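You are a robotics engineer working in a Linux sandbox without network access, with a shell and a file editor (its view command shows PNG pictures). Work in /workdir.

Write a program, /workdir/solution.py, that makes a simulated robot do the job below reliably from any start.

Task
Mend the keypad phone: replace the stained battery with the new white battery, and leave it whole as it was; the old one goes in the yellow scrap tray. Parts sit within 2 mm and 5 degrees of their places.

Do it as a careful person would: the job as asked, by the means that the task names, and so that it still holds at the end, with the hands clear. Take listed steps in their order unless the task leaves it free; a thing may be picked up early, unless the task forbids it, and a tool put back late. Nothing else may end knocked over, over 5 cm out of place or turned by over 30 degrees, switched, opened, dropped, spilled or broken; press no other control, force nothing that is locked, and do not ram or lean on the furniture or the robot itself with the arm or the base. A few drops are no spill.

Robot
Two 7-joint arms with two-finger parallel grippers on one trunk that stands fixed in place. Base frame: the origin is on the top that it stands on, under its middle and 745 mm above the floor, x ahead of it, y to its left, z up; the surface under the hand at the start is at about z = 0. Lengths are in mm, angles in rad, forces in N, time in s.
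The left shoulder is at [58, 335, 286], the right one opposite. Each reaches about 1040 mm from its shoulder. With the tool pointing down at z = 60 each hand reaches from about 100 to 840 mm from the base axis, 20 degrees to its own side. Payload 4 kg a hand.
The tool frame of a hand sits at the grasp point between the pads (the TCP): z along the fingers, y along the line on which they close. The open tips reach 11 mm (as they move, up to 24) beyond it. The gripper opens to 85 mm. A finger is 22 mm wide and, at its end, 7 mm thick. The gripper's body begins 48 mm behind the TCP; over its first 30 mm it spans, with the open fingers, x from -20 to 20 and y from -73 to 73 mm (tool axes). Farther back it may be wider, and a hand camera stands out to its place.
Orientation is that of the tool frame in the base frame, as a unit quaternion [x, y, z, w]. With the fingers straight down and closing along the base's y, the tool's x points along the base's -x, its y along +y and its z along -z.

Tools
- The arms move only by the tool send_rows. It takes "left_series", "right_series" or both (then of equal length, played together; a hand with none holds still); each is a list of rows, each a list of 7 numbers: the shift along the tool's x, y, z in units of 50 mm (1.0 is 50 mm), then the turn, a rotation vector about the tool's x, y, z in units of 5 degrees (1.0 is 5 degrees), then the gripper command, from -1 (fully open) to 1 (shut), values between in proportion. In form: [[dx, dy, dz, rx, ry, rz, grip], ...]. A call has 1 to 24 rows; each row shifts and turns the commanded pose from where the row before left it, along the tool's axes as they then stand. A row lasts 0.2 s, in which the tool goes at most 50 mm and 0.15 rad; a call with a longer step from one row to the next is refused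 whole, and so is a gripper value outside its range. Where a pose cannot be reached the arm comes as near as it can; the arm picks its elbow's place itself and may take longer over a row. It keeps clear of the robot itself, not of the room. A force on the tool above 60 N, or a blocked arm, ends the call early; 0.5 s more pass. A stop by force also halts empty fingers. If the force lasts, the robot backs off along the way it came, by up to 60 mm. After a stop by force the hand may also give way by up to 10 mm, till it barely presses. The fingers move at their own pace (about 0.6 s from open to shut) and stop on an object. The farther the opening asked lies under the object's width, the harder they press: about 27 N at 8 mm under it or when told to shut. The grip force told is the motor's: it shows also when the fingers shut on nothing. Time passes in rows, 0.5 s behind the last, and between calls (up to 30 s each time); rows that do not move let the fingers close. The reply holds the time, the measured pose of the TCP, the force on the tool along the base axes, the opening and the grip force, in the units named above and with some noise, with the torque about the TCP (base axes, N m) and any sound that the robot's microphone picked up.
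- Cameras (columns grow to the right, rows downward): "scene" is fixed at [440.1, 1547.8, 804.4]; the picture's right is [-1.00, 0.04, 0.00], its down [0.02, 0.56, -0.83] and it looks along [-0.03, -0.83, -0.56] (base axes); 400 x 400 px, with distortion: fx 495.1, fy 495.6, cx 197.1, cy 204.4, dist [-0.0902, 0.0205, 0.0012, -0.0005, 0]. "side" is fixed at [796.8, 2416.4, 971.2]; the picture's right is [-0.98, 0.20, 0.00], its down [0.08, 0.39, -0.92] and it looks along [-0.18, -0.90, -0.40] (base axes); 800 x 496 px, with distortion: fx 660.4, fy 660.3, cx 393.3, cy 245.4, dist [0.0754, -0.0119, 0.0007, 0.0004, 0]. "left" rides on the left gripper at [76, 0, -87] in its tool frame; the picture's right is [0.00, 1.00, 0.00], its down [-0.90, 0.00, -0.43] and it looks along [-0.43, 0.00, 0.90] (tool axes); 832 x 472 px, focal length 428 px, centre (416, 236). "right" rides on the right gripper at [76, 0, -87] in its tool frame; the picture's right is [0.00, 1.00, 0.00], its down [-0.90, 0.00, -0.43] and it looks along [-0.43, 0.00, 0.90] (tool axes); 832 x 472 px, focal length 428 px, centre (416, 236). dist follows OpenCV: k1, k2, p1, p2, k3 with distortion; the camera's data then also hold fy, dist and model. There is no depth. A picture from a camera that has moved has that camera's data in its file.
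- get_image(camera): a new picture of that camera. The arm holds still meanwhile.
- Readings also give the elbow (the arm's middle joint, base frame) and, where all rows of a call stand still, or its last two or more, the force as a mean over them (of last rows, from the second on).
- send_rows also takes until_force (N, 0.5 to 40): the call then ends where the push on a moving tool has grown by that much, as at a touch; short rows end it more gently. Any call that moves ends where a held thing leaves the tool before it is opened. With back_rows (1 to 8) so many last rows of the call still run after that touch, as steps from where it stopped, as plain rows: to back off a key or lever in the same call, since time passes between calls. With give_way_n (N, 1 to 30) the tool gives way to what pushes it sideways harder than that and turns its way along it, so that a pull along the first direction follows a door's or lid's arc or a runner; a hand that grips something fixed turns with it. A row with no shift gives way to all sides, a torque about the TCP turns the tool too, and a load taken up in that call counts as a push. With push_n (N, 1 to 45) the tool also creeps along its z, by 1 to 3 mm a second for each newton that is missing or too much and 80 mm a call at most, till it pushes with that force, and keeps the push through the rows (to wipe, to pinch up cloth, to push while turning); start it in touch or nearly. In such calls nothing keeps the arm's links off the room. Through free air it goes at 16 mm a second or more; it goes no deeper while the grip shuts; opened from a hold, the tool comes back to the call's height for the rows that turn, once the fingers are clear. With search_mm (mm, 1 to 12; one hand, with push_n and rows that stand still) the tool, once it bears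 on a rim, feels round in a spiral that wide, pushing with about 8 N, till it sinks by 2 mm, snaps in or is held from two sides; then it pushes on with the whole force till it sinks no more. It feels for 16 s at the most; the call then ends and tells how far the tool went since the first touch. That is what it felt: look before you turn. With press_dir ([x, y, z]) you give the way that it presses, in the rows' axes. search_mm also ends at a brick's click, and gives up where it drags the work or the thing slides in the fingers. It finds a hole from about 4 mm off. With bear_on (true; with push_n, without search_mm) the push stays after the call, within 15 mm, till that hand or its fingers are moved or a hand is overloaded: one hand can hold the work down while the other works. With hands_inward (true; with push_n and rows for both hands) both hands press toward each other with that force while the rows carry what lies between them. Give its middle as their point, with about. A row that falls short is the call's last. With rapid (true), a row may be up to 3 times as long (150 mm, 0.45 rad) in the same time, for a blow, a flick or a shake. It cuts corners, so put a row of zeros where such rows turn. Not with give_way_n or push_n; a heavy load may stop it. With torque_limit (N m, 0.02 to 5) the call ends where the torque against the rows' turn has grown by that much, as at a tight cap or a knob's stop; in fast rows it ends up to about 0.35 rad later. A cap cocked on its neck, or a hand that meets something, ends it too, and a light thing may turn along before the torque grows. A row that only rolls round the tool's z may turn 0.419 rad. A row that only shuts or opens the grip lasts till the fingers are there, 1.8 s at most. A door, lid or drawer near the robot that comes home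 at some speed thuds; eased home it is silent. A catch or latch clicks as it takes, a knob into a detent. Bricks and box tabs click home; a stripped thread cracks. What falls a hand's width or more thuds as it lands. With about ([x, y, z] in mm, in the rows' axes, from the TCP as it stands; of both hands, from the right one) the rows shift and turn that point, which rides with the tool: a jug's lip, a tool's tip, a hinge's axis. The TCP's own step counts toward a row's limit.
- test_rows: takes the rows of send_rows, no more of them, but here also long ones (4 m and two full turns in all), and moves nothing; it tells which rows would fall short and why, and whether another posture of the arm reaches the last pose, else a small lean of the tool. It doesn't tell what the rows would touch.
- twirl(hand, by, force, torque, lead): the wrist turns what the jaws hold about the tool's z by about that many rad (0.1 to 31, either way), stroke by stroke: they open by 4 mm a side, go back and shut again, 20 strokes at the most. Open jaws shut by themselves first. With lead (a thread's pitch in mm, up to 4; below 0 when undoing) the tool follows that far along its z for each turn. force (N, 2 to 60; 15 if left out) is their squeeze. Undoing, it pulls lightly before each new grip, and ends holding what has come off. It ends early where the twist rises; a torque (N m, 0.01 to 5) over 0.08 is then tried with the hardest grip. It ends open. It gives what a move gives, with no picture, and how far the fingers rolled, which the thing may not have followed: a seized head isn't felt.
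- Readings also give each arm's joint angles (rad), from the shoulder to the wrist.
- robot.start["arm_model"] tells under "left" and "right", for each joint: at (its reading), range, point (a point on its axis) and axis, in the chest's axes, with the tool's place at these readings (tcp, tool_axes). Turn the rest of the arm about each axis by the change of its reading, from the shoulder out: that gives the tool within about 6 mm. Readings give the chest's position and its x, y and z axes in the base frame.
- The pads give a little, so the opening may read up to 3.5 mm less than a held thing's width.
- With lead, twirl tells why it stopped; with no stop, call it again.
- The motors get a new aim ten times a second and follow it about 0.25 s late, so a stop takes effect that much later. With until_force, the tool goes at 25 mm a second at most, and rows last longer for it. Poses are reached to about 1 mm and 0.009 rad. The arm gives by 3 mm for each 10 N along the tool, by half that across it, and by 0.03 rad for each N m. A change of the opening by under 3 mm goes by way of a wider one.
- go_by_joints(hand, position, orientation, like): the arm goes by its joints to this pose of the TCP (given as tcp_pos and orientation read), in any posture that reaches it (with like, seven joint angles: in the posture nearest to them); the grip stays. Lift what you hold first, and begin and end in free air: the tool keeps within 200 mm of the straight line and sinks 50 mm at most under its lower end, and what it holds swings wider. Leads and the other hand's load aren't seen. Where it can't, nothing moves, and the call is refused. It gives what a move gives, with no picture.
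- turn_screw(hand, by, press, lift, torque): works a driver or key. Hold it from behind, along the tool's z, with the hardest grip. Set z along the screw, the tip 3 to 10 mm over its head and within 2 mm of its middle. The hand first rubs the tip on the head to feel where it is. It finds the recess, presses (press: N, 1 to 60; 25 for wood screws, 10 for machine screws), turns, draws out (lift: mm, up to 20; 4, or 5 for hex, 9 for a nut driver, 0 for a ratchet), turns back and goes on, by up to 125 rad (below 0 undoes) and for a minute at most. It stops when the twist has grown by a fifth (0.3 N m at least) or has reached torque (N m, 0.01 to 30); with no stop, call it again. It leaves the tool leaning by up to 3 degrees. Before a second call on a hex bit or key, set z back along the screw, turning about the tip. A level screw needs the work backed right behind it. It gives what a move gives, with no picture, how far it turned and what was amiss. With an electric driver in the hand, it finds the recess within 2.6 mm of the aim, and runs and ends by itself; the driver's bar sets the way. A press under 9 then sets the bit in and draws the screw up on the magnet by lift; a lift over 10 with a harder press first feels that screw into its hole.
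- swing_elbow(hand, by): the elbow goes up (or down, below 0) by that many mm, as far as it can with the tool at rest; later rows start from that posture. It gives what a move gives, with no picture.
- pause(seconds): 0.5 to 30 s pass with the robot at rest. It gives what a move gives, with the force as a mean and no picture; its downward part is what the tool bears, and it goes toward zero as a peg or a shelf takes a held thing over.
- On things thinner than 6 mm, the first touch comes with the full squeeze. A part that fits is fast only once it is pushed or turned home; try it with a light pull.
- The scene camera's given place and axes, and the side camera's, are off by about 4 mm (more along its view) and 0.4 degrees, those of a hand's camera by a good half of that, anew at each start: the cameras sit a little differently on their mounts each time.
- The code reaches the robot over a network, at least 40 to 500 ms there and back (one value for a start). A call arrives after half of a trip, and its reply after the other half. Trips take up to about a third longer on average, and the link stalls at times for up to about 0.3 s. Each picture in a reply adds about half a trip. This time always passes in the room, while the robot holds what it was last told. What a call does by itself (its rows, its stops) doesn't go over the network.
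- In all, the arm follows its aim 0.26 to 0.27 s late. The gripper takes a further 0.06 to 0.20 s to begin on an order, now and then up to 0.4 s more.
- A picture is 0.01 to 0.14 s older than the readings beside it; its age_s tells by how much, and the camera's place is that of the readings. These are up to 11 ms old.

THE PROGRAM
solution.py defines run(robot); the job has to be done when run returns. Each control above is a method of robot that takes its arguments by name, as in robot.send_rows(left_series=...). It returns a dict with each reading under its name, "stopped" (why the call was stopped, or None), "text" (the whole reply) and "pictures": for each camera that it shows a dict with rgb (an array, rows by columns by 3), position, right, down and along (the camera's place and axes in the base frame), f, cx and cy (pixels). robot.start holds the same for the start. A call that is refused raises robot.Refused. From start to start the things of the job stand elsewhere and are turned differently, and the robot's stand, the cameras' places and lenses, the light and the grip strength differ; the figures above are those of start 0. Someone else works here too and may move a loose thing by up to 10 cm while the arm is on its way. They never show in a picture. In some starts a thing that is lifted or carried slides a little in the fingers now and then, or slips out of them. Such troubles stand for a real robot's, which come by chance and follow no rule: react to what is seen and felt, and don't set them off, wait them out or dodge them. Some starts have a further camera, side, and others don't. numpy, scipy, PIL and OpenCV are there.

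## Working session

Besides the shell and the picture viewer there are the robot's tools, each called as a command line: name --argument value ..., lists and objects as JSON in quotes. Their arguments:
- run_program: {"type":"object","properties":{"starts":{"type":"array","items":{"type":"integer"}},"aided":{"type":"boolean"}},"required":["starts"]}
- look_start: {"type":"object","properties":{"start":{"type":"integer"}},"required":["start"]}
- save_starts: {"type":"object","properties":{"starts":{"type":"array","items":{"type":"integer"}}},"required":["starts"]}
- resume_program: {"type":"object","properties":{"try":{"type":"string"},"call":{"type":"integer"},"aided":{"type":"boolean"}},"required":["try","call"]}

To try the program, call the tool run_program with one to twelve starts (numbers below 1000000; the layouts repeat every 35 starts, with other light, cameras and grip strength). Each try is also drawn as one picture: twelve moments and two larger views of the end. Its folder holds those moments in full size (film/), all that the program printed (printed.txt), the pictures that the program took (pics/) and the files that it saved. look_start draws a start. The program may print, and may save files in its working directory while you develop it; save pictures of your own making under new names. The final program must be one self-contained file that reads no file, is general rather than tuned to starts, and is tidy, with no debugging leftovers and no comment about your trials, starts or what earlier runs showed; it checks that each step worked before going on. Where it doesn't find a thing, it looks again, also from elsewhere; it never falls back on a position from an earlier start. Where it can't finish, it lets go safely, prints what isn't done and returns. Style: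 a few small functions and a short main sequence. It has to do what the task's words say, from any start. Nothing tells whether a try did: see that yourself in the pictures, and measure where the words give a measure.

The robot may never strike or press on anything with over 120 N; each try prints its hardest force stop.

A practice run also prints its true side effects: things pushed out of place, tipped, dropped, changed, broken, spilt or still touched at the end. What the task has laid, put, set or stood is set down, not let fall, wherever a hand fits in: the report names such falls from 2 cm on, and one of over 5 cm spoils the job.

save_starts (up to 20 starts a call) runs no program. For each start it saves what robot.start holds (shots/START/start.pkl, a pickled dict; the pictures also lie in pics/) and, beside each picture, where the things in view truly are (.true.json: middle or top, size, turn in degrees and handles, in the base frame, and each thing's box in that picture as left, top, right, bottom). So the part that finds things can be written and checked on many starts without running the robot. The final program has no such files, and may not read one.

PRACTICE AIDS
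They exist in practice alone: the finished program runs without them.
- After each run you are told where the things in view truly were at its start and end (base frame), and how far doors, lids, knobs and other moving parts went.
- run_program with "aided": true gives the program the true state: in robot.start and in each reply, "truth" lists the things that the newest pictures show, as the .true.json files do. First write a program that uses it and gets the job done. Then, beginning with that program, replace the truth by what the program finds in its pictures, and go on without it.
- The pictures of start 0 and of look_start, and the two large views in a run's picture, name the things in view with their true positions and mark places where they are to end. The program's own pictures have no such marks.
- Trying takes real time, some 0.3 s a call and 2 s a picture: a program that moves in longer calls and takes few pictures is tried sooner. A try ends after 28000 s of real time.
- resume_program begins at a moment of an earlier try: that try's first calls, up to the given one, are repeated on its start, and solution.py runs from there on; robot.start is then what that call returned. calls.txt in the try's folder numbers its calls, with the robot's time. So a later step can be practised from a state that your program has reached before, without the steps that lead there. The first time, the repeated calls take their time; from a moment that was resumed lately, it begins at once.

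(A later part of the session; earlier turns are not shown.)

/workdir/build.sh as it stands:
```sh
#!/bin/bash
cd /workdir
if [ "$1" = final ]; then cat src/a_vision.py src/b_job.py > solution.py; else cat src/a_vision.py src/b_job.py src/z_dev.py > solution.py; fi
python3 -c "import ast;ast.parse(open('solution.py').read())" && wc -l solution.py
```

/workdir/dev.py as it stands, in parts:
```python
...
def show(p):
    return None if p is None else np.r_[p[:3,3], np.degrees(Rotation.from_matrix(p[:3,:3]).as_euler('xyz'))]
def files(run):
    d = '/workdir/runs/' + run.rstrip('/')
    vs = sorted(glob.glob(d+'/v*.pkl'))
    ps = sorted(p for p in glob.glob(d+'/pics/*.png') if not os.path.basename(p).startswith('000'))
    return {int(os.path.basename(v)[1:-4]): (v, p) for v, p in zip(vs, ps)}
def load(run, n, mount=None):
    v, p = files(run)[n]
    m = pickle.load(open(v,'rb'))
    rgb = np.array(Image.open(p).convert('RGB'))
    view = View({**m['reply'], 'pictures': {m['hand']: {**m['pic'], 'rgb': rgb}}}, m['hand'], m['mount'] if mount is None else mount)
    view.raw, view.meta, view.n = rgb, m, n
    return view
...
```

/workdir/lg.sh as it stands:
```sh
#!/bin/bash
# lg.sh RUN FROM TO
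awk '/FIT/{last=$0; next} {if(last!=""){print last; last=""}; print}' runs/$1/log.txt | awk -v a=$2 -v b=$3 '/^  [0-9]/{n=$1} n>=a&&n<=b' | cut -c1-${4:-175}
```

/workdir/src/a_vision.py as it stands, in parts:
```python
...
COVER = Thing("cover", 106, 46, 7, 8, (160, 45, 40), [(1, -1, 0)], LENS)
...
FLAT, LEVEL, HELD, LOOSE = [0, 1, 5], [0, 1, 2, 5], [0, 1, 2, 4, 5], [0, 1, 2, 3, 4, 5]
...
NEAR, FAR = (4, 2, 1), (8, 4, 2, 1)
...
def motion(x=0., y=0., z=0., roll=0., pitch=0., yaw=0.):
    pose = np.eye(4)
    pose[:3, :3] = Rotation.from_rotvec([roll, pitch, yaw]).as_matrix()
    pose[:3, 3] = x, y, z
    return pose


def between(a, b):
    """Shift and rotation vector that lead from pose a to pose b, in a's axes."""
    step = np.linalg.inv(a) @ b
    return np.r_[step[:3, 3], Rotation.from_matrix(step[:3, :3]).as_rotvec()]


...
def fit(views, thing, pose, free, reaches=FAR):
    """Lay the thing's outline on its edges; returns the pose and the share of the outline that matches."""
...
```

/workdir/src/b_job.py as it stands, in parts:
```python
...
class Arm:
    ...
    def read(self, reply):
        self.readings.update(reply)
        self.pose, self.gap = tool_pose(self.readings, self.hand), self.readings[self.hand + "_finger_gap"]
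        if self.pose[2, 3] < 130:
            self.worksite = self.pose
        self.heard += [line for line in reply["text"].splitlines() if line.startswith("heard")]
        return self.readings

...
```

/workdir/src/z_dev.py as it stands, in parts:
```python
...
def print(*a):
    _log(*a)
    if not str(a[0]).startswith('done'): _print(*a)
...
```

View /workdir/v1.png

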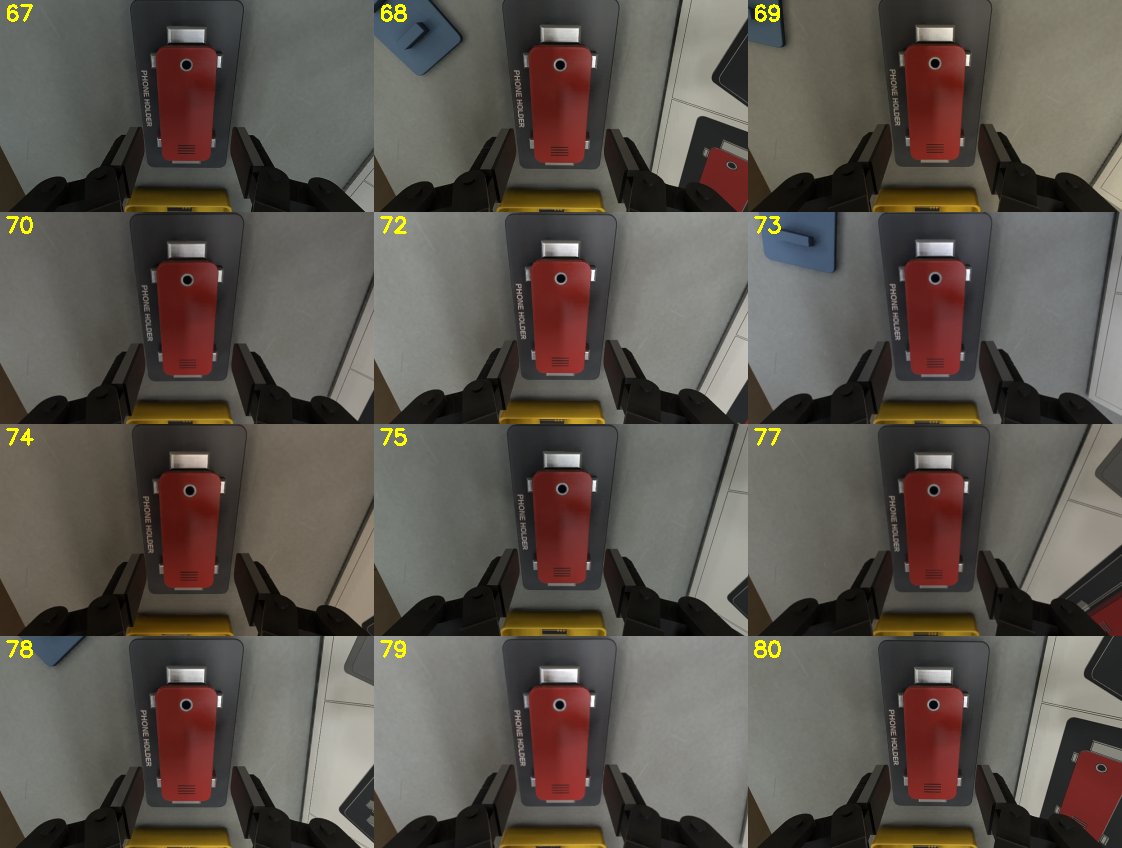

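run_program --starts '[1026,2047,9003,15014,35006,70001,123456,250019,400012,555555,777790,999983]'

```text
start 1026: the program ran to its end; ended at 215 s after 113 calls; force stops 0; side effects: none; picture: runs/032_start1026/film.png
truly, at the start (base frame, mm): white battery middle [434.0, 661.0, 16.0], turned -148.0 degrees; keypad phone middle [463.0, 520.0, 30.0], turned -135.0 degrees; red battery cover middle [463.0, 520.0, 35.0], turned -135.0 degrees; yellow scrap tray top [325.0, 396.0, 4.0], turned -135.0 degrees; battery rest middle [434.0, 661.0, 7.0], turned -148.0 degrees; iron phone holder middle [463.0, 520.0, 15.0], turned -135.0 degrees; scrap tray middle [325.0, 396.0, 14.0], turned -135.0 degrees; battery leaflet middle [702.0, 387.0, 133.0], turned -117.0 degrees
truly, at the end (base frame, mm): white battery middle [457.0, 513.0, 34.0], turned -135.0 degrees; keypad phone middle [463.0, 520.0, 30.0], turned -135.0 degrees; red battery cover middle [463.0, 520.0, 35.0], turned -135.0 degrees; stained battery middle [326.0, 397.0, 7.0], turned -135.0 degrees; yellow scrap tray top [325.0, 396.0, 4.0], turned -135.0 degrees; iron phone holder middle [463.0, 520.0, 15.0], turned -135.0 degrees; battery rest middle [434.0, 661.0, 7.0], turned -148.0 degrees; scrap tray middle [325.0, 396.0, 14.0], turned -135.0 degrees; battery leaflet middle [702.0, 387.0, 133.0], turned -117.0 degrees; small yellow plug middle [771.0, 769.0, 4.0], turned -135.0 degrees
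done: find the phone and the parts
done: take the cover off
done: put the stained battery in the tray
done: fit the white battery
done: snap the cover on

start 2047: the program ran to its end; ended at 233 s after 114 calls; force stops 0; side effects: none; picture: runs/032_start2047/film.png
truly, at the start (base frame, mm): white battery middle [560.0, 697.0, 16.0], turned -146.0 degrees; keypad phone middle [463.0, 520.0, 30.0], turned -135.0 degrees; red battery cover middle [463.0, 520.0, 35.0], turned -135.0 degrees; yellow scrap tray top [325.0, 396.0, 4.0], turned -135.0 degrees; battery leaflet middle [593.0, 319.0, 133.0], turned -116.0 degrees; scrap tray middle [325.0, 396.0, 14.0], turned -135.0 degrees
truly, at the end (base frame, mm): white battery middle [457.0, 513.0, 34.0], turned -135.0 degrees; keypad phone middle [463.0, 520.0, 30.0], turned -135.0 degrees; red battery cover middle [463.0, 520.0, 35.0], turned -135.0 degrees; stained battery middle [325.0, 395.0, 7.0], turned -135.0 degrees; yellow scrap tray top [325.0, 396.0, 4.0], turned -135.0 degrees; iron phone holder middle [463.0, 520.0, 15.0], turned -135.0 degrees; battery leaflet middle [593.0, 319.0, 133.0], turned -116.0 degrees; scrap tray middle [325.0, 396.0, 14.0], turned -135.0 degrees; battery rest middle [560.0, 697.0, 7.0], turned -146.0 degrees; small yellow plug middle [771.0, 769.0, 4.0], turned -135.0 degrees
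done: find the phone and the parts
done: take the cover off
done: put the stained battery in the tray
done: fit the white battery
done: snap the cover on

start 9003: the program ran to its end; ended at 223 s after 141 calls; force stops 0; side effects: none; picture: runs/032_start9003/film.png
truly, at the start (base frame, mm): white battery middle [461.0, 683.0, 16.0], turned -99.0 degrees; keypad phone middle [463.0, 520.0, 30.0], turned -135.0 degrees; red battery cover middle [463.0, 520.0, 35.0], turned -135.0 degrees; yellow scrap tray top [325.0, 396.0, 4.0], turned -135.0 degrees; iron phone holder middle [463.0, 520.0, 15.0], turned -135.0 degrees; battery leaflet middle [612.0, 352.0, 133.0], turned -125.0 degrees; battery rest middle [461.0, 683.0, 7.0], turned -99.0 degrees; scrap tray middle [325.0, 396.0, 14.0], turned -135.0 degrees
truly, at the end (base frame, mm): white battery middle [457.0, 513.0, 34.0], turned -135.0 degrees; keypad phone middle [463.0, 520.0, 30.0], turned -135.0 degrees; red battery cover middle [463.0, 520.0, 35.0], turned -135.0 degrees; stained battery middle [325.0, 397.0, 7.0], turned -135.0 degrees; yellow scrap tray top [325.0, 396.0, 4.0], turned -135.0 degrees; iron phone holder middle [463.0, 520.0, 15.0], turned -135.0 degrees; battery leaflet middle [612.0, 352.0, 133.0], turned -125.0 degrees; battery rest middle [461.0, 683.0, 7.0], turned -99.0 degrees; scrap tray middle [325.0, 396.0, 14.0], turned -135.0 degrees; small yellow plug middle [771.0, 769.0, 4.0], turned -135.0 degrees
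done: find the phone and the parts
done: take the cover off
done: put the stained battery in the tray
looking for the white battery again
done: fit the white battery
done: snap the cover on

start 15014: the program ran to its end; ended at 214 s after 141 calls; force stops 0; side effects: none; picture: runs/032_start15014/film.png
truly, at the start (base frame, mm): white battery middle [418.0, 696.0, 16.0], turned -148.0 degrees; keypad phone middle [463.0, 520.0, 30.0], turned -135.0 degrees; red battery cover middle [463.0, 520.0, 35.0], turned -135.0 degrees; yellow scrap tray top [325.0, 396.0, 4.0], turned -135.0 degrees; iron phone holder middle [463.0, 520.0, 15.0], turned -135.0 degrees; battery rest middle [418.0, 696.0, 7.0], turned -148.0 degrees; scrap tray middle [325.0, 396.0, 14.0], turned -135.0 degrees; battery leaflet middle [739.0, 343.0, 133.0], turned -142.0 degrees
truly, at the end (base frame, mm): white battery middle [457.0, 513.0, 34.0], turned -135.0 degrees; keypad phone middle [463.0, 520.0, 30.0], turned -135.0 degrees; red battery cover middle [463.0, 520.0, 35.0], turned -135.0 degrees; stained battery middle [323.0, 396.0, 7.0], turned -135.0 degrees; yellow scrap tray top [325.0, 396.0, 4.0], turned -135.0 degrees; iron phone holder middle [463.0, 520.0, 15.0], turned -135.0 degrees; scrap tray middle [325.0, 396.0, 14.0], turned -135.0 degrees; battery rest middle [418.0, 696.0, 7.0], turned -148.0 degrees; battery leaflet middle [739.0, 343.0, 133.0], turned -142.0 degrees; small yellow plug middle [771.0, 769.0, 4.0], turned -135.0 degrees
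done: find the phone and the parts
done: take the cover off
done: put the stained battery in the tray
done: fit the white battery
done: snap the cover on

start 35006: the program ran to its end; ended at 185 s after 113 calls; force stops 0; side effects: none; picture: runs/032_start35006/film.png
truly, at the start (base frame, mm): white battery middle [813.0, -454.0, 16.0], turned 125.0 degrees; keypad phone middle [626.0, -428.0, 30.0], turned 135.0 degrees; red battery cover middle [626.0, -428.0, 35.0], turned 135.0 degrees; yellow scrap tray top [502.0, -290.0, 4.0], turned 135.0 degrees; battery leaflet middle [457.0, -624.0, 133.0], turned 115.0 degrees; iron phone holder middle [626.0, -428.0, 15.0], turned 135.0 degrees; scrap tray middle [502.0, -290.0, 14.0], turned 135.0 degrees
truly, at the end (base frame, mm): white battery middle [620.0, -421.0, 34.0], turned 135.0 degrees; keypad phone middle [626.0, -428.0, 30.0], turned 135.0 degrees; red battery cover middle [626.0, -428.0, 35.0], turned 135.0 degrees; stained battery middle [503.0, -290.0, 7.0], turned 135.0 degrees; yellow scrap tray top [502.0, -290.0, 4.0], turned 135.0 degrees; iron phone holder middle [626.0, -428.0, 15.0], turned 135.0 degrees; scrap tray middle [502.0, -290.0, 14.0], turned 135.0 degrees; battery rest middle [813.0, -454.0, 7.0], turned 125.0 degrees; battery leaflet middle [457.0, -624.0, 133.0], turned 115.0 degrees; small yellow plug middle [875.0, -736.0, 4.0], turned 135.0 degrees
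done: find the phone and the parts
done: take the cover off
done: put the stained battery in the tray
done: fit the white battery
done: snap the cover on

start 70001: the program ran to its end; ended at 212 s after 118 calls; force stops 0; side effects: none; picture: runs/032_start70001/film.png
truly, at the start (base frame, mm): white battery middle [773.0, -442.0, 16.0], turned 132.0 degrees; keypad phone middle [625.0, -429.0, 30.0], turned 135.0 degrees; red battery cover middle [625.0, -429.0, 35.0], turned 135.0 degrees; yellow scrap tray top [502.0, -291.0, 4.0], turned 135.0 degrees; battery leaflet middle [452.0, -606.0, 133.0], turned 119.0 degrees; scrap tray middle [502.0, -291.0, 14.0], turned 135.0 degrees; iron phone holder middle [625.0, -429.0, 15.0], turned 135.0 degrees
truly, at the end (base frame, mm): white battery middle [619.0, -422.0, 34.0], turned 135.0 degrees; keypad phone middle [625.0, -429.0, 30.0], turned 135.0 degrees; red battery cover middle [625.0, -429.0, 35.0], turned 135.0 degrees; stained battery middle [502.0, -291.0, 7.0], turned 135.0 degrees; yellow scrap tray top [503.0, -290.0, 4.0], turned 135.0 degrees; iron phone holder middle [625.0, -429.0, 15.0], turned 135.0 degrees; battery rest middle [773.0, -442.0, 7.0], turned 132.0 degrees; scrap tray middle [503.0, -290.0, 14.0], turned 135.0 degrees; battery leaflet middle [452.0, -606.0, 133.0], turned 119.0 degrees; small yellow plug middle [874.0, -736.0, 4.0], turned 135.0 degrees
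done: find the phone and the parts
done: take the cover off
done: put the stained battery in the tray
done: fit the white battery
done: snap the cover on

start 123456: the program ran to its end; ended at 247 s after 128 calls; force stops 0; side effects: none; picture: runs/032_start123456/film.png
truly, at the start (base frame, mm): white battery middle [434.0, 661.0, 16.0], turned -148.0 degrees; keypad phone middle [463.0, 520.0, 30.0], turned -135.0 degrees; red battery cover middle [463.0, 520.0, 35.0], turned -135.0 degrees; yellow scrap tray top [325.0, 396.0, 4.0], turned -135.0 degrees; iron phone holder middle [463.0, 520.0, 15.0], turned -135.0 degrees; scrap tray middle [325.0, 396.0, 14.0], turned -135.0 degrees; battery rest middle [434.0, 661.0, 7.0], turned -148.0 degrees; battery leaflet middle [702.0, 387.0, 133.0], turned -117.0 degrees
truly, at the end (base frame, mm): white battery middle [457.0, 514.0, 34.0], turned -135.0 degrees; keypad phone middle [463.0, 520.0, 30.0], turned -135.0 degrees; red battery cover middle [463.0, 520.0, 35.0], turned -135.0 degrees; stained battery middle [325.0, 397.0, 7.0], turned -135.0 degrees; yellow scrap tray top [325.0, 396.0, 4.0], turned -135.0 degrees; iron phone holder middle [463.0, 520.0, 15.0], turned -135.0 degrees; battery rest middle [434.0, 661.0, 7.0], turned -148.0 degrees; scrap tray middle [325.0, 396.0, 14.0], turned -135.0 degrees; battery leaflet middle [702.0, 387.0, 133.0], turned -117.0 degrees; small yellow plug middle [771.0, 769.0, 4.0], turned -135.0 degrees
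done: find the phone and the parts
done: take the cover off
done: put the stained battery in the tray
done: fit the white battery
done: snap the cover on

start 250019: the program ran to its end; ended at 278 s after 165 calls; force stops 0; side effects: none; picture: runs/032_start250019/film.png
truly, at the start (base frame, mm): white battery middle [606.0, 640.0, 16.0], turned -99.0 degrees; keypad phone middle [463.0, 520.0, 30.0], turned -135.0 degrees; red battery cover middle [463.0, 520.0, 35.0], turned -135.0 degrees; yellow scrap tray top [325.0, 396.0, 4.0], turned -135.0 degrees; iron phone holder middle [463.0, 520.0, 15.0], turned -135.0 degrees; battery leaflet middle [563.0, 353.0, 133.0], turned -137.0 degrees; battery rest middle [606.0, 640.0, 7.0], turned -99.0 degrees; scrap tray middle [325.0, 396.0, 14.0], turned -135.0 degrees; small yellow plug middle [771.0, 769.0, 4.0], turned -135.0 degrees
truly, at the end (base frame, mm): white battery middle [457.0, 514.0, 34.0], turned -135.0 degrees; keypad phone middle [463.0, 520.0, 30.0], turned -135.0 degrees; red battery cover middle [463.0, 520.0, 35.0], turned -135.0 degrees; stained battery middle [324.0, 396.0, 7.0], turned -135.0 degrees; iron phone holder middle [463.0, 520.0, 15.0], turned -135.0 degrees; battery leaflet middle [563.0, 353.0, 133.0], turned -137.0 degrees; scrap tray middle [325.0, 396.0, 14.0], turned -135.0 degrees; battery rest middle [606.0, 640.0, 7.0], turned -99.0 degrees; small yellow plug middle [771.0, 769.0, 4.0], turned -135.0 degrees
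done: find the phone and the parts
the cover slipped out of the fingers
looking for the cover again
looking for the cover again
done: take the cover off
done: put the stained battery in the tray
done: fit the white battery
done: snap the cover on

start 400012: the program ran to its end; ended at 301 s after 159 calls; force stops 0; side effects: none; picture: runs/032_start400012/film.png
truly, at the start (base frame, mm): white battery middle [580.0, 681.0, 16.0], turned -170.0 degrees; keypad phone middle [463.0, 520.0, 30.0], turned -135.0 degrees; red battery cover middle [463.0, 520.0, 35.0], turned -135.0 degrees; yellow scrap tray top [325.0, 396.0, 4.0], turned -135.0 degrees; iron phone holder middle [463.0, 520.0, 15.0], turned -135.0 degrees; battery rest middle [580.0, 681.0, 7.0], turned -170.0 degrees; scrap tray middle [325.0, 396.0, 14.0], turned -135.0 degrees; battery leaflet middle [647.0, 256.0, 133.0], turned -146.0 degrees; small yellow plug middle [771.0, 769.0, 4.0], turned -135.0 degrees; yellow lead middle [700.0, 877.0, 2.0]
truly, at the end (base frame, mm): white battery middle [457.0, 514.0, 34.0], turned -135.0 degrees; keypad phone middle [463.0, 520.0, 30.0], turned -135.0 degrees; red battery cover middle [463.0, 520.0, 35.0], turned -135.0 degrees; stained battery middle [323.0, 394.0, 7.0], turned -142.0 degrees; yellow scrap tray top [324.0, 394.0, 4.0], turned -136.0 degrees; iron phone holder middle [463.0, 520.0, 15.0], turned -135.0 degrees; scrap tray middle [324.0, 394.0, 14.0], turned -136.0 degrees; battery rest middle [580.0, 681.0, 7.0], turned -170.0 degrees; battery leaflet middle [647.0, 256.0, 133.0], turned -146.0 degrees; small yellow plug middle [771.0, 769.0, 4.0], turned -135.0 degrees
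done: find the phone and the parts
done: take the cover off
the stained battery slipped out of the fingers
looking for the stained battery again
looking for the stained battery again
done: put the stained battery in the tray
the white battery slipped out of the fingers
looking for the white battery again
done: fit the white battery
done: snap the cover on

start 555555: the program ran to its end; ended at 189 s after 112 calls; force stops 0; side effects: none; picture: runs/032_start555555/film.png
truly, at the start (base frame, mm): white battery middle [460.0, 722.0, 16.0], turned -108.0 degrees; keypad phone middle [463.0, 520.0, 30.0], turned -135.0 degrees; red battery cover middle [463.0, 520.0, 35.0], turned -135.0 degrees; yellow scrap tray top [325.0, 396.0, 4.0], turned -135.0 degrees; iron phone holder middle [463.0, 520.0, 15.0], turned -135.0 degrees; battery rest middle [460.0, 722.0, 7.0], turned -108.0 degrees; battery leaflet middle [657.0, 329.0, 133.0], turned -132.0 degrees; scrap tray middle [325.0, 396.0, 14.0], turned -135.0 degrees
truly, at the end (base frame, mm): white battery middle [456.0, 513.0, 34.0], turned -135.0 degrees; keypad phone middle [463.0, 520.0, 30.0], turned -135.0 degrees; red battery cover middle [463.0, 520.0, 35.0], turned -135.0 degrees; stained battery middle [327.0, 396.0, 7.0], turned -135.0 degrees; yellow scrap tray top [325.0, 396.0, 4.0], turned -135.0 degrees; iron phone holder middle [463.0, 520.0, 15.0], turned -135.0 degrees; scrap tray middle [325.0, 396.0, 14.0], turned -135.0 degrees; battery rest middle [460.0, 722.0, 7.0], turned -108.0 degrees; battery leaflet middle [657.0, 329.0, 133.0], turned -132.0 degrees; small yellow plug middle [771.0, 769.0, 4.0], turned -135.0 degrees
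done: find the phone and the parts
done: take the cover off
done: put the stained battery in the tray
done: fit the white battery
done: snap the cover on

start 777790: the program ran to its end; ended at 181 s after 116 calls; force stops 0; side effects: none; picture: runs/032_start777790/film.png
truly, at the start (base frame, mm): white battery middle [466.0, 668.0, 16.0], turned -122.0 degrees; keypad phone middle [463.0, 520.0, 30.0], turned -135.0 degrees; red battery cover middle [463.0, 520.0, 35.0], turned -135.0 degrees; yellow scrap tray top [325.0, 396.0, 4.0], turned -135.0 degrees; iron phone holder middle [463.0, 520.0, 15.0], turned -135.0 degrees; scrap tray middle [325.0, 396.0, 14.0], turned -135.0 degrees; battery rest middle [466.0, 668.0, 7.0], turned -122.0 degrees; battery leaflet middle [653.0, 372.0, 133.0], turned -134.0 degrees
truly, at the end (base frame, mm): white battery middle [457.0, 513.0, 34.0], turned -135.0 degrees; keypad phone middle [463.0, 520.0, 30.0], turned -135.0 degrees; red battery cover middle [463.0, 520.0, 35.0], turned -135.0 degrees; stained battery middle [326.0, 396.0, 7.0], turned -135.0 degrees; yellow scrap tray top [325.0, 396.0, 4.0], turned -135.0 degrees; iron phone holder middle [463.0, 520.0, 15.0], turned -135.0 degrees; battery rest middle [466.0, 668.0, 7.0], turned -122.0 degrees; battery leaflet middle [653.0, 372.0, 133.0], turned -134.0 degrees; scrap tray middle [325.0, 396.0, 14.0], turned -135.0 degrees; small yellow plug middle [771.0, 769.0, 4.0], turned -135.0 degrees
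done: find the phone and the parts
done: take the cover off
done: put the stained battery in the tray
done: fit the white battery
done: snap the cover on

start 999983: the program ran to its end; ended at 227 s after 111 calls; force stops 0; side effects: none; picture: runs/032_start999983/film.png
truly, at the start (base frame, mm): white battery middle [419.0, 663.0, 16.0], turned -99.0 degrees; keypad phone middle [463.0, 520.0, 30.0], turned -135.0 degrees; red battery cover middle [463.0, 520.0, 35.0], turned -135.0 degrees; yellow scrap tray top [325.0, 396.0, 4.0], turned -135.0 degrees; iron phone holder middle [463.0, 520.0, 15.0], turned -135.0 degrees; battery rest middle [419.0, 663.0, 7.0], turned -99.0 degrees; battery leaflet middle [654.0, 438.0, 133.0], turned -130.0 degrees; scrap tray middle [325.0, 396.0, 14.0], turned -135.0 degrees
truly, at the end (base frame, mm): white battery middle [457.0, 513.0, 34.0], turned -135.0 degrees; keypad phone middle [463.0, 520.0, 30.0], turned -135.0 degrees; red battery cover middle [463.0, 520.0, 35.0], turned -135.0 degrees; stained battery middle [325.0, 396.0, 7.0], turned -135.0 degrees; yellow scrap tray top [325.0, 396.0, 4.0], turned -135.0 degrees; iron phone holder middle [463.0, 520.0, 15.0], turned -135.0 degrees; battery leaflet middle [654.0, 438.0, 133.0], turned -130.0 degrees; battery rest middle [419.0, 663.0, 7.0], turned -99.0 degrees; scrap tray middle [325.0, 396.0, 14.0], turned -135.0 degrees; small yellow plug middle [771.0, 769.0, 4.0], turned -135.0 degrees
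done: find the phone and the parts
done: take the cover off
done: put the stained battery in the tray
done: fit the white battery
done: snap the cover on
```

```bash
cd /workdir && for s in 15014 123456 9003 1026; do echo $s; awk '{printf "%s", ($4=="get_image"?"L":".")}' runs/032_start$s/calls.txt; echo; done; ls runs/032_start15014/pics | tail -18 | tr '\n' ' '; cmp solution.py runs/032_start15014/solution.py && echo same; grep -c slipped runs/03[012]_*/printed.txt | grep -v ":0"; cat runs/03[012]_*/printed.txt | grep -c slipped
```

```text
15014
...L.L..L..L.L..L..L..L.L..L..L.L..L..L..L.L.L.L...L.L...L........L...L.L...L....L....LL...L.L...L....LL.......L...L.L.L....LL....L.......L..
123456
..L.L..L..L.L..L..L..L.L.L.L...L.L....L........L...L.L..L....L....LL...L.L.....L....LL....L.......L...L.L.L....LL....L.......L..
9003
..L.L..L..L.L..L..L..L.L.L.L...L.L.L........L...L.L.L....L....LL...L.L.L....LL.......L..L.L...L.L.L....LL.......L...L.L.....L....LL.......L..
1026
...L.L..L..L.L..L..L..L.L.L.L...L.L..L........L...L.L.L....L....LL...L.L.L....LL.......L...L.L..L....LL.......L..
123_left.json 123_left.png 132_left.json 132_left.png 136_left.json 136_left.png 139_left.json 139_left.png 141_left.json 141_left.png 146_left.json 146_left.png 147_left.json 147_left.png 153_left.json 153_left.png 162_left.json 162_left.png same
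runs/030_start57/printed.txt:1
runs/030_start58/printed.txt:1
runs/030_start59/printed.txt:1
runs/030_start61/printed.txt:1
runs/030_start64/printed.txt:1
runs/030_start65/printed.txt:1
runs/030_start66/printed.txt:2
runs/031_start73/printed.txt:1
runs/031_start74/printed.txt:1
runs/031_start77/printed.txt:1
runs/031_start79/printed.txt:1
runs/032_start250019/printed.txt:1
runs/032_start400012/printed.txt:2
15
```

```bash
cd /workdir && cp solution.py final_solution.py && ./build.sh
```

```text
936 solution.py
```

run_program --starts '[15014,123456]' --aided true

```text
start 15014: the program ran to its end; ended at 249 s after 152 calls; force stops 0; side effects: none; picture: runs/033_start15014/film.png
truly, at the start (base frame, mm): white battery middle [418.0, 696.0, 16.0], turned -148.0 degrees; keypad phone middle [463.0, 520.0, 30.0], turned -135.0 degrees; red battery cover middle [463.0, 520.0, 35.0], turned -135.0 degrees; yellow scrap tray top [325.0, 396.0, 4.0], turned -135.0 degrees; iron phone holder middle [463.0, 520.0, 15.0], turned -135.0 degrees; battery rest middle [418.0, 696.0, 7.0], turned -148.0 degrees; scrap tray middle [325.0, 396.0, 14.0], turned -135.0 degrees; battery leaflet middle [739.0, 343.0, 133.0], turned -142.0 degrees
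truly, at the end (base frame, mm): white battery middle [457.0, 513.0, 34.0], turned -135.0 degrees; keypad phone middle [463.0, 519.0, 30.0], turned -135.0 degrees; red battery cover middle [463.0, 519.0, 35.0], turned -135.0 degrees; stained battery middle [326.0, 395.0, 7.0], turned -135.0 degrees; yellow scrap tray top [325.0, 396.0, 4.0], turned -135.0 degrees; iron phone holder middle [463.0, 519.0, 15.0], turned -135.0 degrees; battery rest middle [418.0, 696.0, 7.0], turned -148.0 degrees; scrap tray middle [325.0, 396.0, 14.0], turned -135.0 degrees; battery leaflet middle [739.0, 343.0, 133.0], turned -142.0 degrees; small yellow plug middle [771.0, 769.0, 4.0], turned -135.0 degrees
looking for the cover again
looking for the white battery again
looking for the cover again

start 123456: the program ran to its end; ended at 252 s after 125 calls; force stops 0; side effects: none; picture: runs/033_start123456/film.png
truly, at the start (base frame, mm): white battery middle [434.0, 661.0, 16.0], turned -148.0 degrees; keypad phone middle [463.0, 520.0, 30.0], turned -135.0 degrees; red battery cover middle [463.0, 520.0, 35.0], turned -135.0 degrees; yellow scrap tray top [325.0, 396.0, 4.0], turned -135.0 degrees; iron phone holder middle [463.0, 520.0, 15.0], turned -135.0 degrees; scrap tray middle [325.0, 396.0, 14.0], turned -135.0 degrees; battery rest middle [434.0, 661.0, 7.0], turned -148.0 degrees; battery leaflet middle [702.0, 387.0, 133.0], turned -117.0 degrees
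truly, at the end (base frame, mm): white battery middle [457.0, 513.0, 34.0], turned -135.0 degrees; keypad phone middle [463.0, 520.0, 30.0], turned -135.0 degrees; red battery cover middle [463.0, 520.0, 35.0], turned -135.0 degrees; stained battery middle [323.0, 397.0, 7.0], turned -135.0 degrees; yellow scrap tray top [325.0, 396.0, 4.0], turned -135.0 degrees; iron phone holder middle [463.0, 520.0, 15.0], turned -135.0 degrees; battery rest middle [434.0, 661.0, 7.0], turned -148.0 degrees; scrap tray middle [325.0, 396.0, 14.0], turned -135.0 degrees; battery leaflet middle [702.0, 387.0, 133.0], turned -117.0 degrees; small yellow plug middle [771.0, 769.0, 4.0], turned -135.0 degrees
looking for the cover again
```

```bash
cd /workdir && cp final_solution.py solution.py; python3 scan.py 033; grep -v "travel" runs/033_start15014/log.txt | awk '/done: find/{exit} {print}' | cut -c1-200 | grep -v "LOOK" | head -40; ./lg.sh 033_start123456 74 100 170 | grep -v "travel\|LOOK"
```

```text
15014 | 36:AGAIN | | 85:AGAIN 104:in-w | 119:AGAIN 142:in-c | [152]
123456 | | | 80:in-w | 95:AGAIN 115:in-c | [125]
  1 t15.0 survey n1 427.6 581.3 346.7 -0.2 -0.0 180.0 f 1 gap 85.2 
     FIT cover [4, 6] free4 match 1.00 [463.67 521.75 42.88 0.00 0.00 45.04] TRUE [463.0, 520.0, 35.0] -135.0 0
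     FIT cover [4, 6] free4 match 1.00 [463.67 521.75 42.88 0.00 0.00 45.04] TRUE [463.0, 520.0, 35.0] -135.0 0
     CAL [-0.76 -0.51 5.78 -0.06 0.33 -0.18] ['[462.82 520.45 37.39 0.00 0.00 45.21]', '[462.84 520.33 12.21 0.00 0.00 45.20]']
     FIT cover [9, 12, 14, 17, 20] free3 match 0.89 [462.82 520.45 37.39 0.00 0.00 45.21] TRUE [463.0, 520.0, 35.0] -135.0 0
     SPOT [329.72 573.60 6.21 0.00 0.00 45.20] [-56. 132.]
     FIT tray [27, 29] free4 match 1.00 [325.57 396.06 26.35 0.00 0.00 45.16] TRUE [325.0, 396.0, 14.0] -135.0 0
     FIT tray [27, 29] free4 match 1.00 [325.57 396.06 26.35 0.00 0.00 45.17] TRUE [325.0, 396.0, 14.0] -135.0 0
     FIT white battery [23, 25, 27, 29] free4 match 1.00 [418.07 696.59 17.46 0.00 0.00 31.79] TRUE [418.0, 696.0, 16.0] -148.0 0
     FIT white battery [23, 25, 27, 29] free4 match 1.00 [418.07 696.59 17.46 0.00 0.00 31.79] TRUE [418.0, 696.0, 16.0] -148.0 0
     FIT white battery [74] free6 match 0.95 [433.42 660.66 19.08 -0.15 0.21 31.88] TRUE [434.0, 661.0, 16.0] -148.0 0
  75 t168.2 open_to<pick n1 434.5 660.6 38.0 0.4 0.0 31.5 f 0 gap 33.9 
  76 t169.9 feel<lift<pick n4 434.9 661.8 43.1 0.4 0.0 31.5 f 0 gap 33.9 
  77 t171.6 lift<pick n3 434.7 661.6 72.3 0.4 0.0 31.5 f 1 gap 33.9 
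     FIT holder [79] free3 match 1.00 [462.29 520.08 13.98 0.00 0.00 45.09] TRUE [463.0, 520.0, 15.0] -135.0 0
     INHAND white battery [0.41 -0.82 18.42 -0.36 0.20 -0.42] was [-0.21 -0.63 18.48 -0.36 0.01 -0.51]
  81 t179.9 feel<insert<fit_new n3 457.4 512.2 66.0 0.4 0.1 44.7 f 0 gap 33.9 
  82 t181.2 feel<insert<fit_new n2 456.3 513.2 64.7 0.3 0.1 44.7 f 1 gap 33.9 
  83 t184.5 feel<insert<fit_new n11 457.0 512.9 56.1 0.4 0.1 44.7 f 1 gap 33.9 ['stopped in row 11 TOUCH']
  84 t186.6 feel<insert<fit_new n7 457.0 512.9 56.1 0.4 0.1 44.7 f 1 gap 33.9 ['stopped in row 6 TOUCH']
  85 t188.0 feel<set_down<insert<fit_new n6 457.0 512.9 56.1 0.4 0.1 44.7 f 0 gap 33.9 ['stopped in row 2 TOUCH']
  86 t189.3 open_to<let_go<set_down<insert<fit_new n1 458.3 512.5 55.9 0.4 0.1 44.7 f 0 gap 46.0 
  87 t190.9 let_go<set_down<insert<fit_new n3 457.7 513.4 96.6 0.3 0.0 44.7 f 0 gap 46.0 
     FIT white battery [88] free4 match 1.00 [456.54 513.69 37.76 0.00 0.00 45.12] TRUE [457.0, 513.0, 34.0] -135.0 0
     SEATED white battery True [456.42 513.86 37.69 0.00 0.00 45.14]
done: fit the white battery
  89 t192.9 open_to<pick n1 457.8 512.5 96.3 0.4 0.1 44.7 f 0 gap 60.0 
     FIT cover [92] free4 match 1.00 [319.97 571.04 7.85 0.00 0.00 45.16] TRUE [320.0, 571.0, 4.0] -135.0 0
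  93 t199.4 feel<close_in<pick n9 319.0 571.7 36.7 0.0 0.4 45.0 f 1 gap 60.0 
     FIT cover [92, 94] free6 match 0.00 [319.99 571.05 7.93 0.05 -0.11 45.16] TRUE [234.0, 535.0, 4.0] -132.0 0
looking for the cover again
     FIT cover [97, 99] free4 match 1.00 [233.96 535.62 7.99 0.00 0.00 48.11] TRUE [234.0, 535.0, 4.0] -132.0 0
     FOUND cover [233.96 535.62 7.99 0.00 0.00 48.11] TRUE [234.0, 535.0, 4.0] -132.0 0
  100 t213.1 open_to<pick n1 319.1 572.4 171.1 -0.0 -2.5 88.5 f 1 gap 60.0 
```

```bash
cd /workdir && ./lg.sh 033_start15014 31 50 170 | grep -v "travel"; ls runs/032_start15014/pics/*.png | head -22 | xargs -n1 basename | tr '\n' ' '; python3 - <<'E'
import glob, numpy as np, cv2
from PIL import Image
ims=[]
fs=[p for p in sorted(glob.glob('/workdir/runs/032_start15014/pics/*.png')) if '/000' not in p]
for f in fs[:15]:
    im=cv2.resize(np.array(Image.open(f).convert('RGB')),None,fx=.5,fy=.5,interpolation=cv2.INTER_AREA)
    cv2.putText(im,f.split('/')[-1][:3],(5,20),0,.7,(255,255,0),2); ims.append(im)
Image.fromarray(np.vstack([np.hstack(ims[i:i+3]) for i in range(0,15,3)])).save('/workdir/v1.png')
E
```

```text
  33 LOOK close_in<pick 
     FIT cover [33] free4 match 1.00 [462.34 520.42 36.89 0.00 0.00 45.26] TRUE [463.0, 520.0, 35.0] -135.0 0
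  34 t87.8 feel<close_in<pick n9 462.6 520.6 67.1 0.0 -0.0 45.2 f 1 gap 60.3 
  35 LOOK close_in<pick 
     FIT cover [33, 35] free6 match 0.45 [462.90 520.32 37.29 -0.23 -0.06 45.20] TRUE [463.0, 520.0, 35.0] -135.0 0
looking for the cover again
  38 LOOK find<find_again 
  40 LOOK find<find_again 
     FIT cover [38, 40] free4 match 0.99 [462.99 520.66 36.53 0.00 0.00 45.24] TRUE [463.0, 520.0, 35.0] -135.0 0
     FOUND cover [462.99 520.66 36.53 0.00 0.00 45.24] TRUE [463.0, 520.0, 35.0] -135.0 0
  41 t98.2 open_to<pick n1 462.5 520.1 169.4 0.1 -2.7 70.4 f 1 gap 60.3 
  44 LOOK close_in<pick 
     FIT cover [44] free4 match 1.00 [462.95 520.55 37.69 0.00 0.00 45.25] TRUE [463.0, 520.0, 35.0] -135.0 0
  45 t103.0 feel<close_in<pick n8 462.7 519.4 68.0 -0.2 0.2 45.2 f 1 gap 60.3 
  46 LOOK close_in<pick 
     FIT cover [44, 46] free4 match 1.00 [462.90 520.56 37.52 0.00 0.00 45.23] TRUE [463.0, 520.0, 35.0] -135.0 0
  47 t105.0 feel<close_in<pick n6 463.8 520.4 53.5 -0.2 0.2 45.2 f 1 gap 60.3 
  48 t105.8 feel<settle<close_in<pick n1 462.7 520.8 54.8 0.2 -0.3 45.2 f 1 gap 60.3 
  49 LOOK close_in<pick 
     FIT cover [49] free4 match 1.00 [462.81 520.38 37.46 0.00 0.00 45.25] TRUE [463.0, 520.0, 35.0] -135.0 0
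  50 t107.2 open_to<pick n1 463.6 519.9 54.9 0.0 -0.3 45.0 f 2 gap 45.8 
000_left.png 000_right.png 000_scene.png 000_side.png 006_left.png 008_left.png 012_left.png 016_left.png 018_left.png 022_left.png 025_left.png 029_left.png 031_left.png 035_left.png 039_left.png 041_left.png 045_left.png 048_left.png 052_left.png 054_left.png 056_left.png 058_left.png 
```

View /workdir/v1.png

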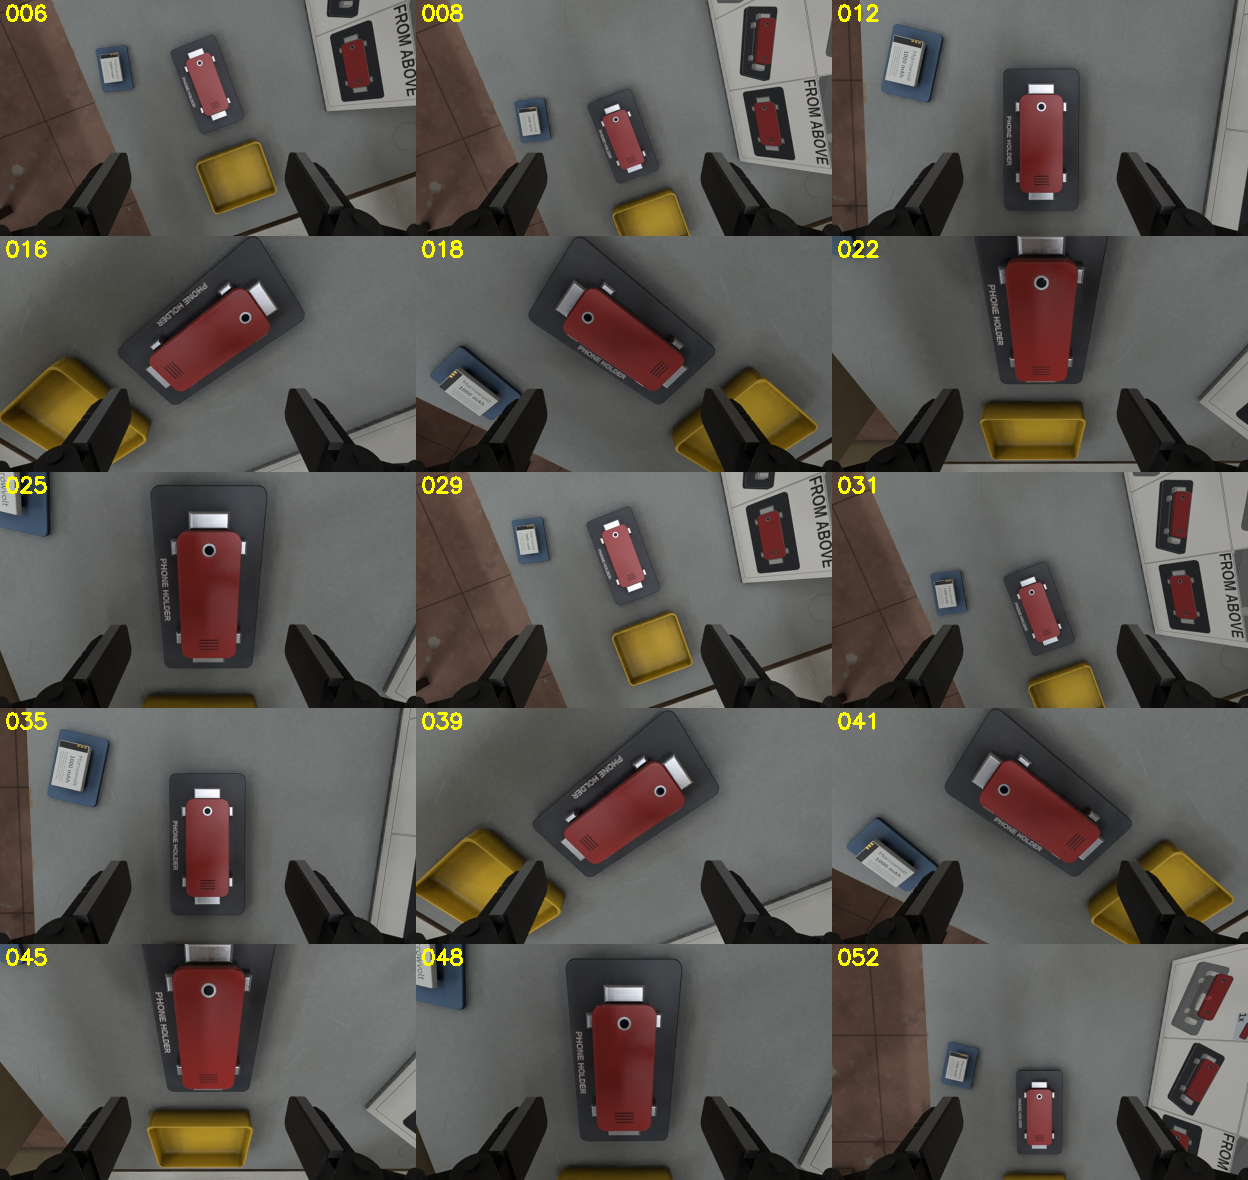

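```bash
cd /workdir && cat > t_age.py <<'E'
import sys,re
from dev import *
for run in sys.argv[1:]:
    L=open(f'runs/{run}/log.txt').read()
    cal=re.findall(r"CAL \[(.*?)\] \['\[(.*?)\]', '\[(.*?)\]'\]",L)[-1]
    m,c,h=[[float(v) for v in s.split()] for s in cal]
    mount=motion(*m[:3]); mount[:3,:3]=Rotation.from_euler('xyz',m[3:],degrees=True).as_matrix()
    cover=motion(*c[:3],yaw=np.radians(c[5]))
    print(run, m)
    for n in sorted(files(run)):
        if n>int(re.findall(r'(\d+) t\S+ feel<lift',L)[0]): break
        v=load(run,n,mount)
        prev=re.findall(rf'\n  {n-1} t(\S+) (\S+) n(\d+) (\S+ \S+ \S+ \S+ \S+ \S+)',L)
        p,mt=fit([v],COVER,cover,FLAT,NEAR)
        s=show(v.tool); s[3]=(s[3]+360)%360-180
        d=s-np.array(prev[0][3].split(),float) if prev else None
        print(n, 'age',v.meta['pic'].get('age_s'), 'dt', round(v.meta['reply']['time']-float(prev[0][0]),2) if prev else '', 'moved since reply', d, 'off', between(cover,p)[[0,1,5]]*[1,1,57.3], round(mt,2))
E
python3 t_age.py 033_start15014 033_start123456
```

```text
033_start15014 [-0.76, -0.51, 5.78, -0.06, 0.33, -0.18]
4 age 0.1 dt 0.0 moved since reply [ 0.    0.    0.    0.   -0.01  0.04] off [ 0.58 -0.51 -0.05] 1.0
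6 age 0.119 dt 0.0 moved since reply [ 0.    0.    0.   -0.04  0.   -0.03] off [ 0.59 -1.2   0.1 ] 1.0
9 age 0.119 dt 0.0 moved since reply [ 0.    0.    0.    0.01  0.   -0.03] off [ 0.02  0.13 -0.04] 1.0
12 age 0.097 dt 0.0 moved since reply [ 0.    0.    0.   -0.04 -0.01 -0.01] off [ 0.18 -0.08  0.01] 0.93
14 age 0.11 dt 0.0 moved since reply [0.   0.   0.   0.01 0.02 0.03] off [ 0.09 -0.4   0.12] 0.93
17 age 0.11 dt 0.0 moved since reply [ 0.    0.    0.    0.03 -0.04  0.02] off [-0.27  0.18  0.05] 1.0
20 age 0.097 dt 0.0 moved since reply [ 0.    0.    0.   -0.03 -0.05 -0.03] off [-0.01 -0.15  0.06] 1.0
23 age 0.11 dt 0.0 moved since reply [ 0.    0.    0.   -0.04  0.    0.01] off [ 0.59 -1.17  0.08] 1.0
25 age 0.111 dt 0.0 moved since reply [ 0.    0.    0.   -0.02 -0.05  0.01] off [ 0.95 -0.63  0.04] 1.0
27 age 0.114 dt 0.0 moved since reply [ 0.    0.    0.   -0.02 -0.05  0.01] off [ 0.79 -0.27 -0.  ] 1.0
29 age 0.125 dt 0.0 moved since reply [ 0.    0.    0.    0.03 -0.01  0.03] off [ 0.05 -0.47 -0.02] 1.0
33 age 0.125 dt 0.0 moved since reply [ 0.    0.    0.    0.04  0.01 -0.02] off [-0.18  0.31  0.05] 1.0
35 age 0.115 dt 0.0 moved since reply [ 0.    0.    0.    0.   -0.   -0.02] off [ 0.13 -0.26  0.01] 1.0
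38 age 0.109 dt 0.0 moved since reply [0.   0.   0.   0.05 0.   0.01] off [ 0.29 -0.41  0.19] 1.0
40 age 0.104 dt 0.0 moved since reply [ 0.    0.    0.   -0.05 -0.01  0.03] off [ 0.46  0.24 -0.05] 0.99
44 age 0.12 dt 0.0 moved since reply [ 0.    0.    0.    0.03 -0.01 -0.02] off [ 0.02 -0.03  0.05] 1.0
46 age 0.112 dt 0.0 moved since reply [ 0.    0.    0.    0.03 -0.01 -0.02] off [0.11 0.04 0.02] 1.0
49 age 0.101 dt 0.0 moved since reply [ 0.    0.    0.    0.03 -0.04 -0.02] off [-0.1  -0.05  0.04] 1.0
033_start123456 [0.79, -1.13, -0.46, 0.06, 0.09, -0.11]
3 age 0.033 dt 0.0 moved since reply [ 0.    0.    0.   -0.01  0.03 -0.04] off [ 0.53  0.43 -0.03] 1.0
5 age 0.049 dt 0.0 moved since reply [ 0.    0.    0.    0.   -0.02 -0.01] off [ 0.5  -0.11  0.09] 1.0
8 age 0.019 dt 0.0 moved since reply [0.   0.   0.   0.05 0.03 0.03] off [ 0.05 -0.04  0.02] 1.0
11 age 0.041 dt 0.0 moved since reply [ 0.    0.    0.   -0.01  0.03 -0.01] off [-0.12  0.05 -0.06] 0.98
13 age 0.046 dt 0.0 moved since reply [0.   0.   0.   0.01 0.01 0.01] off [-0.02  0.09  0.07] 0.97
16 age 0.037 dt 0.0 moved since reply [0.   0.   0.   0.01 0.02 0.03] off [ 0.13 -0.08 -0.01] 1.0
19 age 0.047 dt 0.0 moved since reply [0.   0.   0.   0.03 0.   0.02] off [ 0.06  0.04 -0.  ] 1.0
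22 age 0.03 dt 0.0 moved since reply [ 0.    0.    0.   -0.03 -0.    0.01] off [ 0.53 -0.18 -0.01] 1.0
24 age 0.033 dt 0.0 moved since reply [ 0.    0.    0.   -0.01 -0.05 -0.02] off [ 0.48 -0.06 -0.02] 1.0
26 age 0.029 dt 0.0 moved since reply [ 0.    0.    0.   -0.01 -0.05 -0.02] off [ 0.64  0.2  -0.  ] 1.0
28 age 0.023 dt 0.0 moved since reply [ 0.    0.    0.   -0.03 -0.04 -0.01] off [0.13 0.5  0.04] 1.0
32 age 0.021 dt 0.0 moved since reply [ 0.    0.    0.   -0.04  0.02 -0.02] off [-0.1   0.16 -0.03] 1.0
34 age 0.032 dt 0.0 moved since reply [ 0.    0.    0.    0.01  0.01 -0.02] off [-0.29  0.07  0.  ] 1.0
36 age 0.038 dt 0.0 moved since reply [ 0.    0.    0.   -0.02  0.03 -0.02] off [ 0.01 -0.03 -0.02] 1.0
```

```bash
cd /workdir && python3 - <<'E'
from dev import *
import re
for run in ('033_start15014','033_start123456'):
    rel=[]
    for n in sorted(files(run))[:26]:
        v=load(run,n,np.eye(4)); rel.append(np.linalg.inv(v.tool)@v.camera)
    med=np.median(rel,0)
    print(run, [tuple(np.round([np.linalg.norm(between(med,r)[:3]), np.degrees(np.linalg.norm(between(med,r)[3:]))],2).tolist()) for r in rel])
    T=[l.split() for l in open(f'runs/{run}/calls.txt')]
    print(' picture call takes', np.median([float(b[1])-float(a[1]) for a,b in zip(T,T[1:]) if b[3]=='get_image']))
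# spread of single-view fits during calibration against picture age, over all logged runs
rows=[]
for d in sorted(glob.glob('runs/02[578]_start*'))+glob.glob('runs/033*'):
    run=d[5:]; L=open(d+'/log.txt').read()
    m=re.findall(r"CAL .*\n\s+FIT cover \[(.*?)\] free3 match (\S+)",L)
    ns=[int(x) for x in m[0][0].split(',')]
    age=np.mean([pickle.load(open(f'{d}/v{n:03d}.pkl','rb'))['pic']['age_s'] for n in ns])
    T=[l.split() for l in open(d+'/calls.txt')]
    lat=np.mean([x for x in [float(b[1])-float(a[1]) for a,b in zip(T,T[1:]) if b[3]=='get_image'] if x<1.2])
    rows.append((round(lat/3-age,3), round(age,3), round(lat,2), float(m[0][1]), run[4:]))
for r in sorted(rows): print(*r, end=' | ')
E
```

```text
033_start15014 [(0.26, 0.07), (0.44, 0.15), (0.56, 0.12), (0.53, 0.14), (0.33, 0.06), (0.27, 0.04), (0.55, 0.11), (0.42, 0.04), (0.61, 0.13), (0.63, 0.1), (0.86, 0.16), (0.33, 0.05), (0.25, 0.05), (0.77, 0.09), (0.45, 0.12), (0.53, 0.1), (0.39, 0.1), (0.11, 0.09), (0.07, 0.04), (0.85, 0.04), (0.36, 0.03), (0.36, 0.04), (0.47, 0.14), (0.33, 0.05), (0.32, 0.03), (0.98, 0.16)]
 picture call takes 0.09999999999999432
033_start123456 [(0.6, 0.18), (0.19, 0.03), (0.26, 0.04), (0.31, 0.19), (0.62, 0.02), (0.28, 0.11), (0.21, 0.06), (0.56, 0.21), (1.11, 0.19), (1.25, 0.22), (0.44, 0.07), (0.34, 0.19), (0.59, 0.1), (0.24, 0.08), (0.35, 0.13), (0.24, 0.07), (0.11, 0.06), (0.41, 0.1), (0.64, 0.09), (0.71, 0.21), (0.88, 0.22), (0.17, 0.1), (0.5, 0.13), (0.56, 0.14), (0.26, 0.08), (0.28, 0.07)]
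 picture call takes 0.4000000000000057
-0.086 0.107 0.06 0.89 start15014 | -0.058 0.086 0.08 1.0 start18 | -0.046 0.09 0.13 0.93 start26 | -0.023 0.086 0.19 0.93 start20 | -0.021 0.08 0.18 0.92 start20 | -0.021 0.084 0.19 0.93 start20 | -0.013 0.042 0.09 0.93 start3 | -0.01 0.039 0.09 0.93 start3 | -0.007 0.038 0.09 0.95 start3 | -0.0 0.031 0.09 0.93 start31 | 0.003 0.024 0.08 0.93 start31 | 0.01 0.042 0.15 0.93 start12 | 0.011 0.026 0.11 0.99 start23 | 0.017 0.036 0.16 0.92 start12 | 0.02 0.04 0.18 0.93 start33 | 0.021 0.032 0.16 0.93 start12 | 0.022 0.037 0.18 0.95 start15 | 0.023 0.1 0.37 0.93 start16 | 0.024 0.027 0.15 0.93 start25 | 0.025 0.035 0.18 0.93 start33 | 0.039 0.032 0.21 1.0 start17 | 0.048 0.025 0.22 1.0 start17 | 0.049 0.079 0.38 0.93 start1 | 0.051 0.079 0.39 0.93 start1 | 0.053 0.033 0.26 0.91 start29 | 0.065 0.03 0.29 0.93 start6 | 0.069 0.028 0.29 0.93 start6 | 0.069 0.029 0.3 0.91 start6 | 0.073 0.032 0.31 1.0 start9 | 0.079 0.027 0.32 0.92 start9 | 0.086 0.033 0.36 0.99 start11 | 0.099 0.039 0.41 0.92 start14 | 0.109 0.038 0.44 0.96 start123456 | 0.109 0.042 0.46 0.93 start19 | 
```

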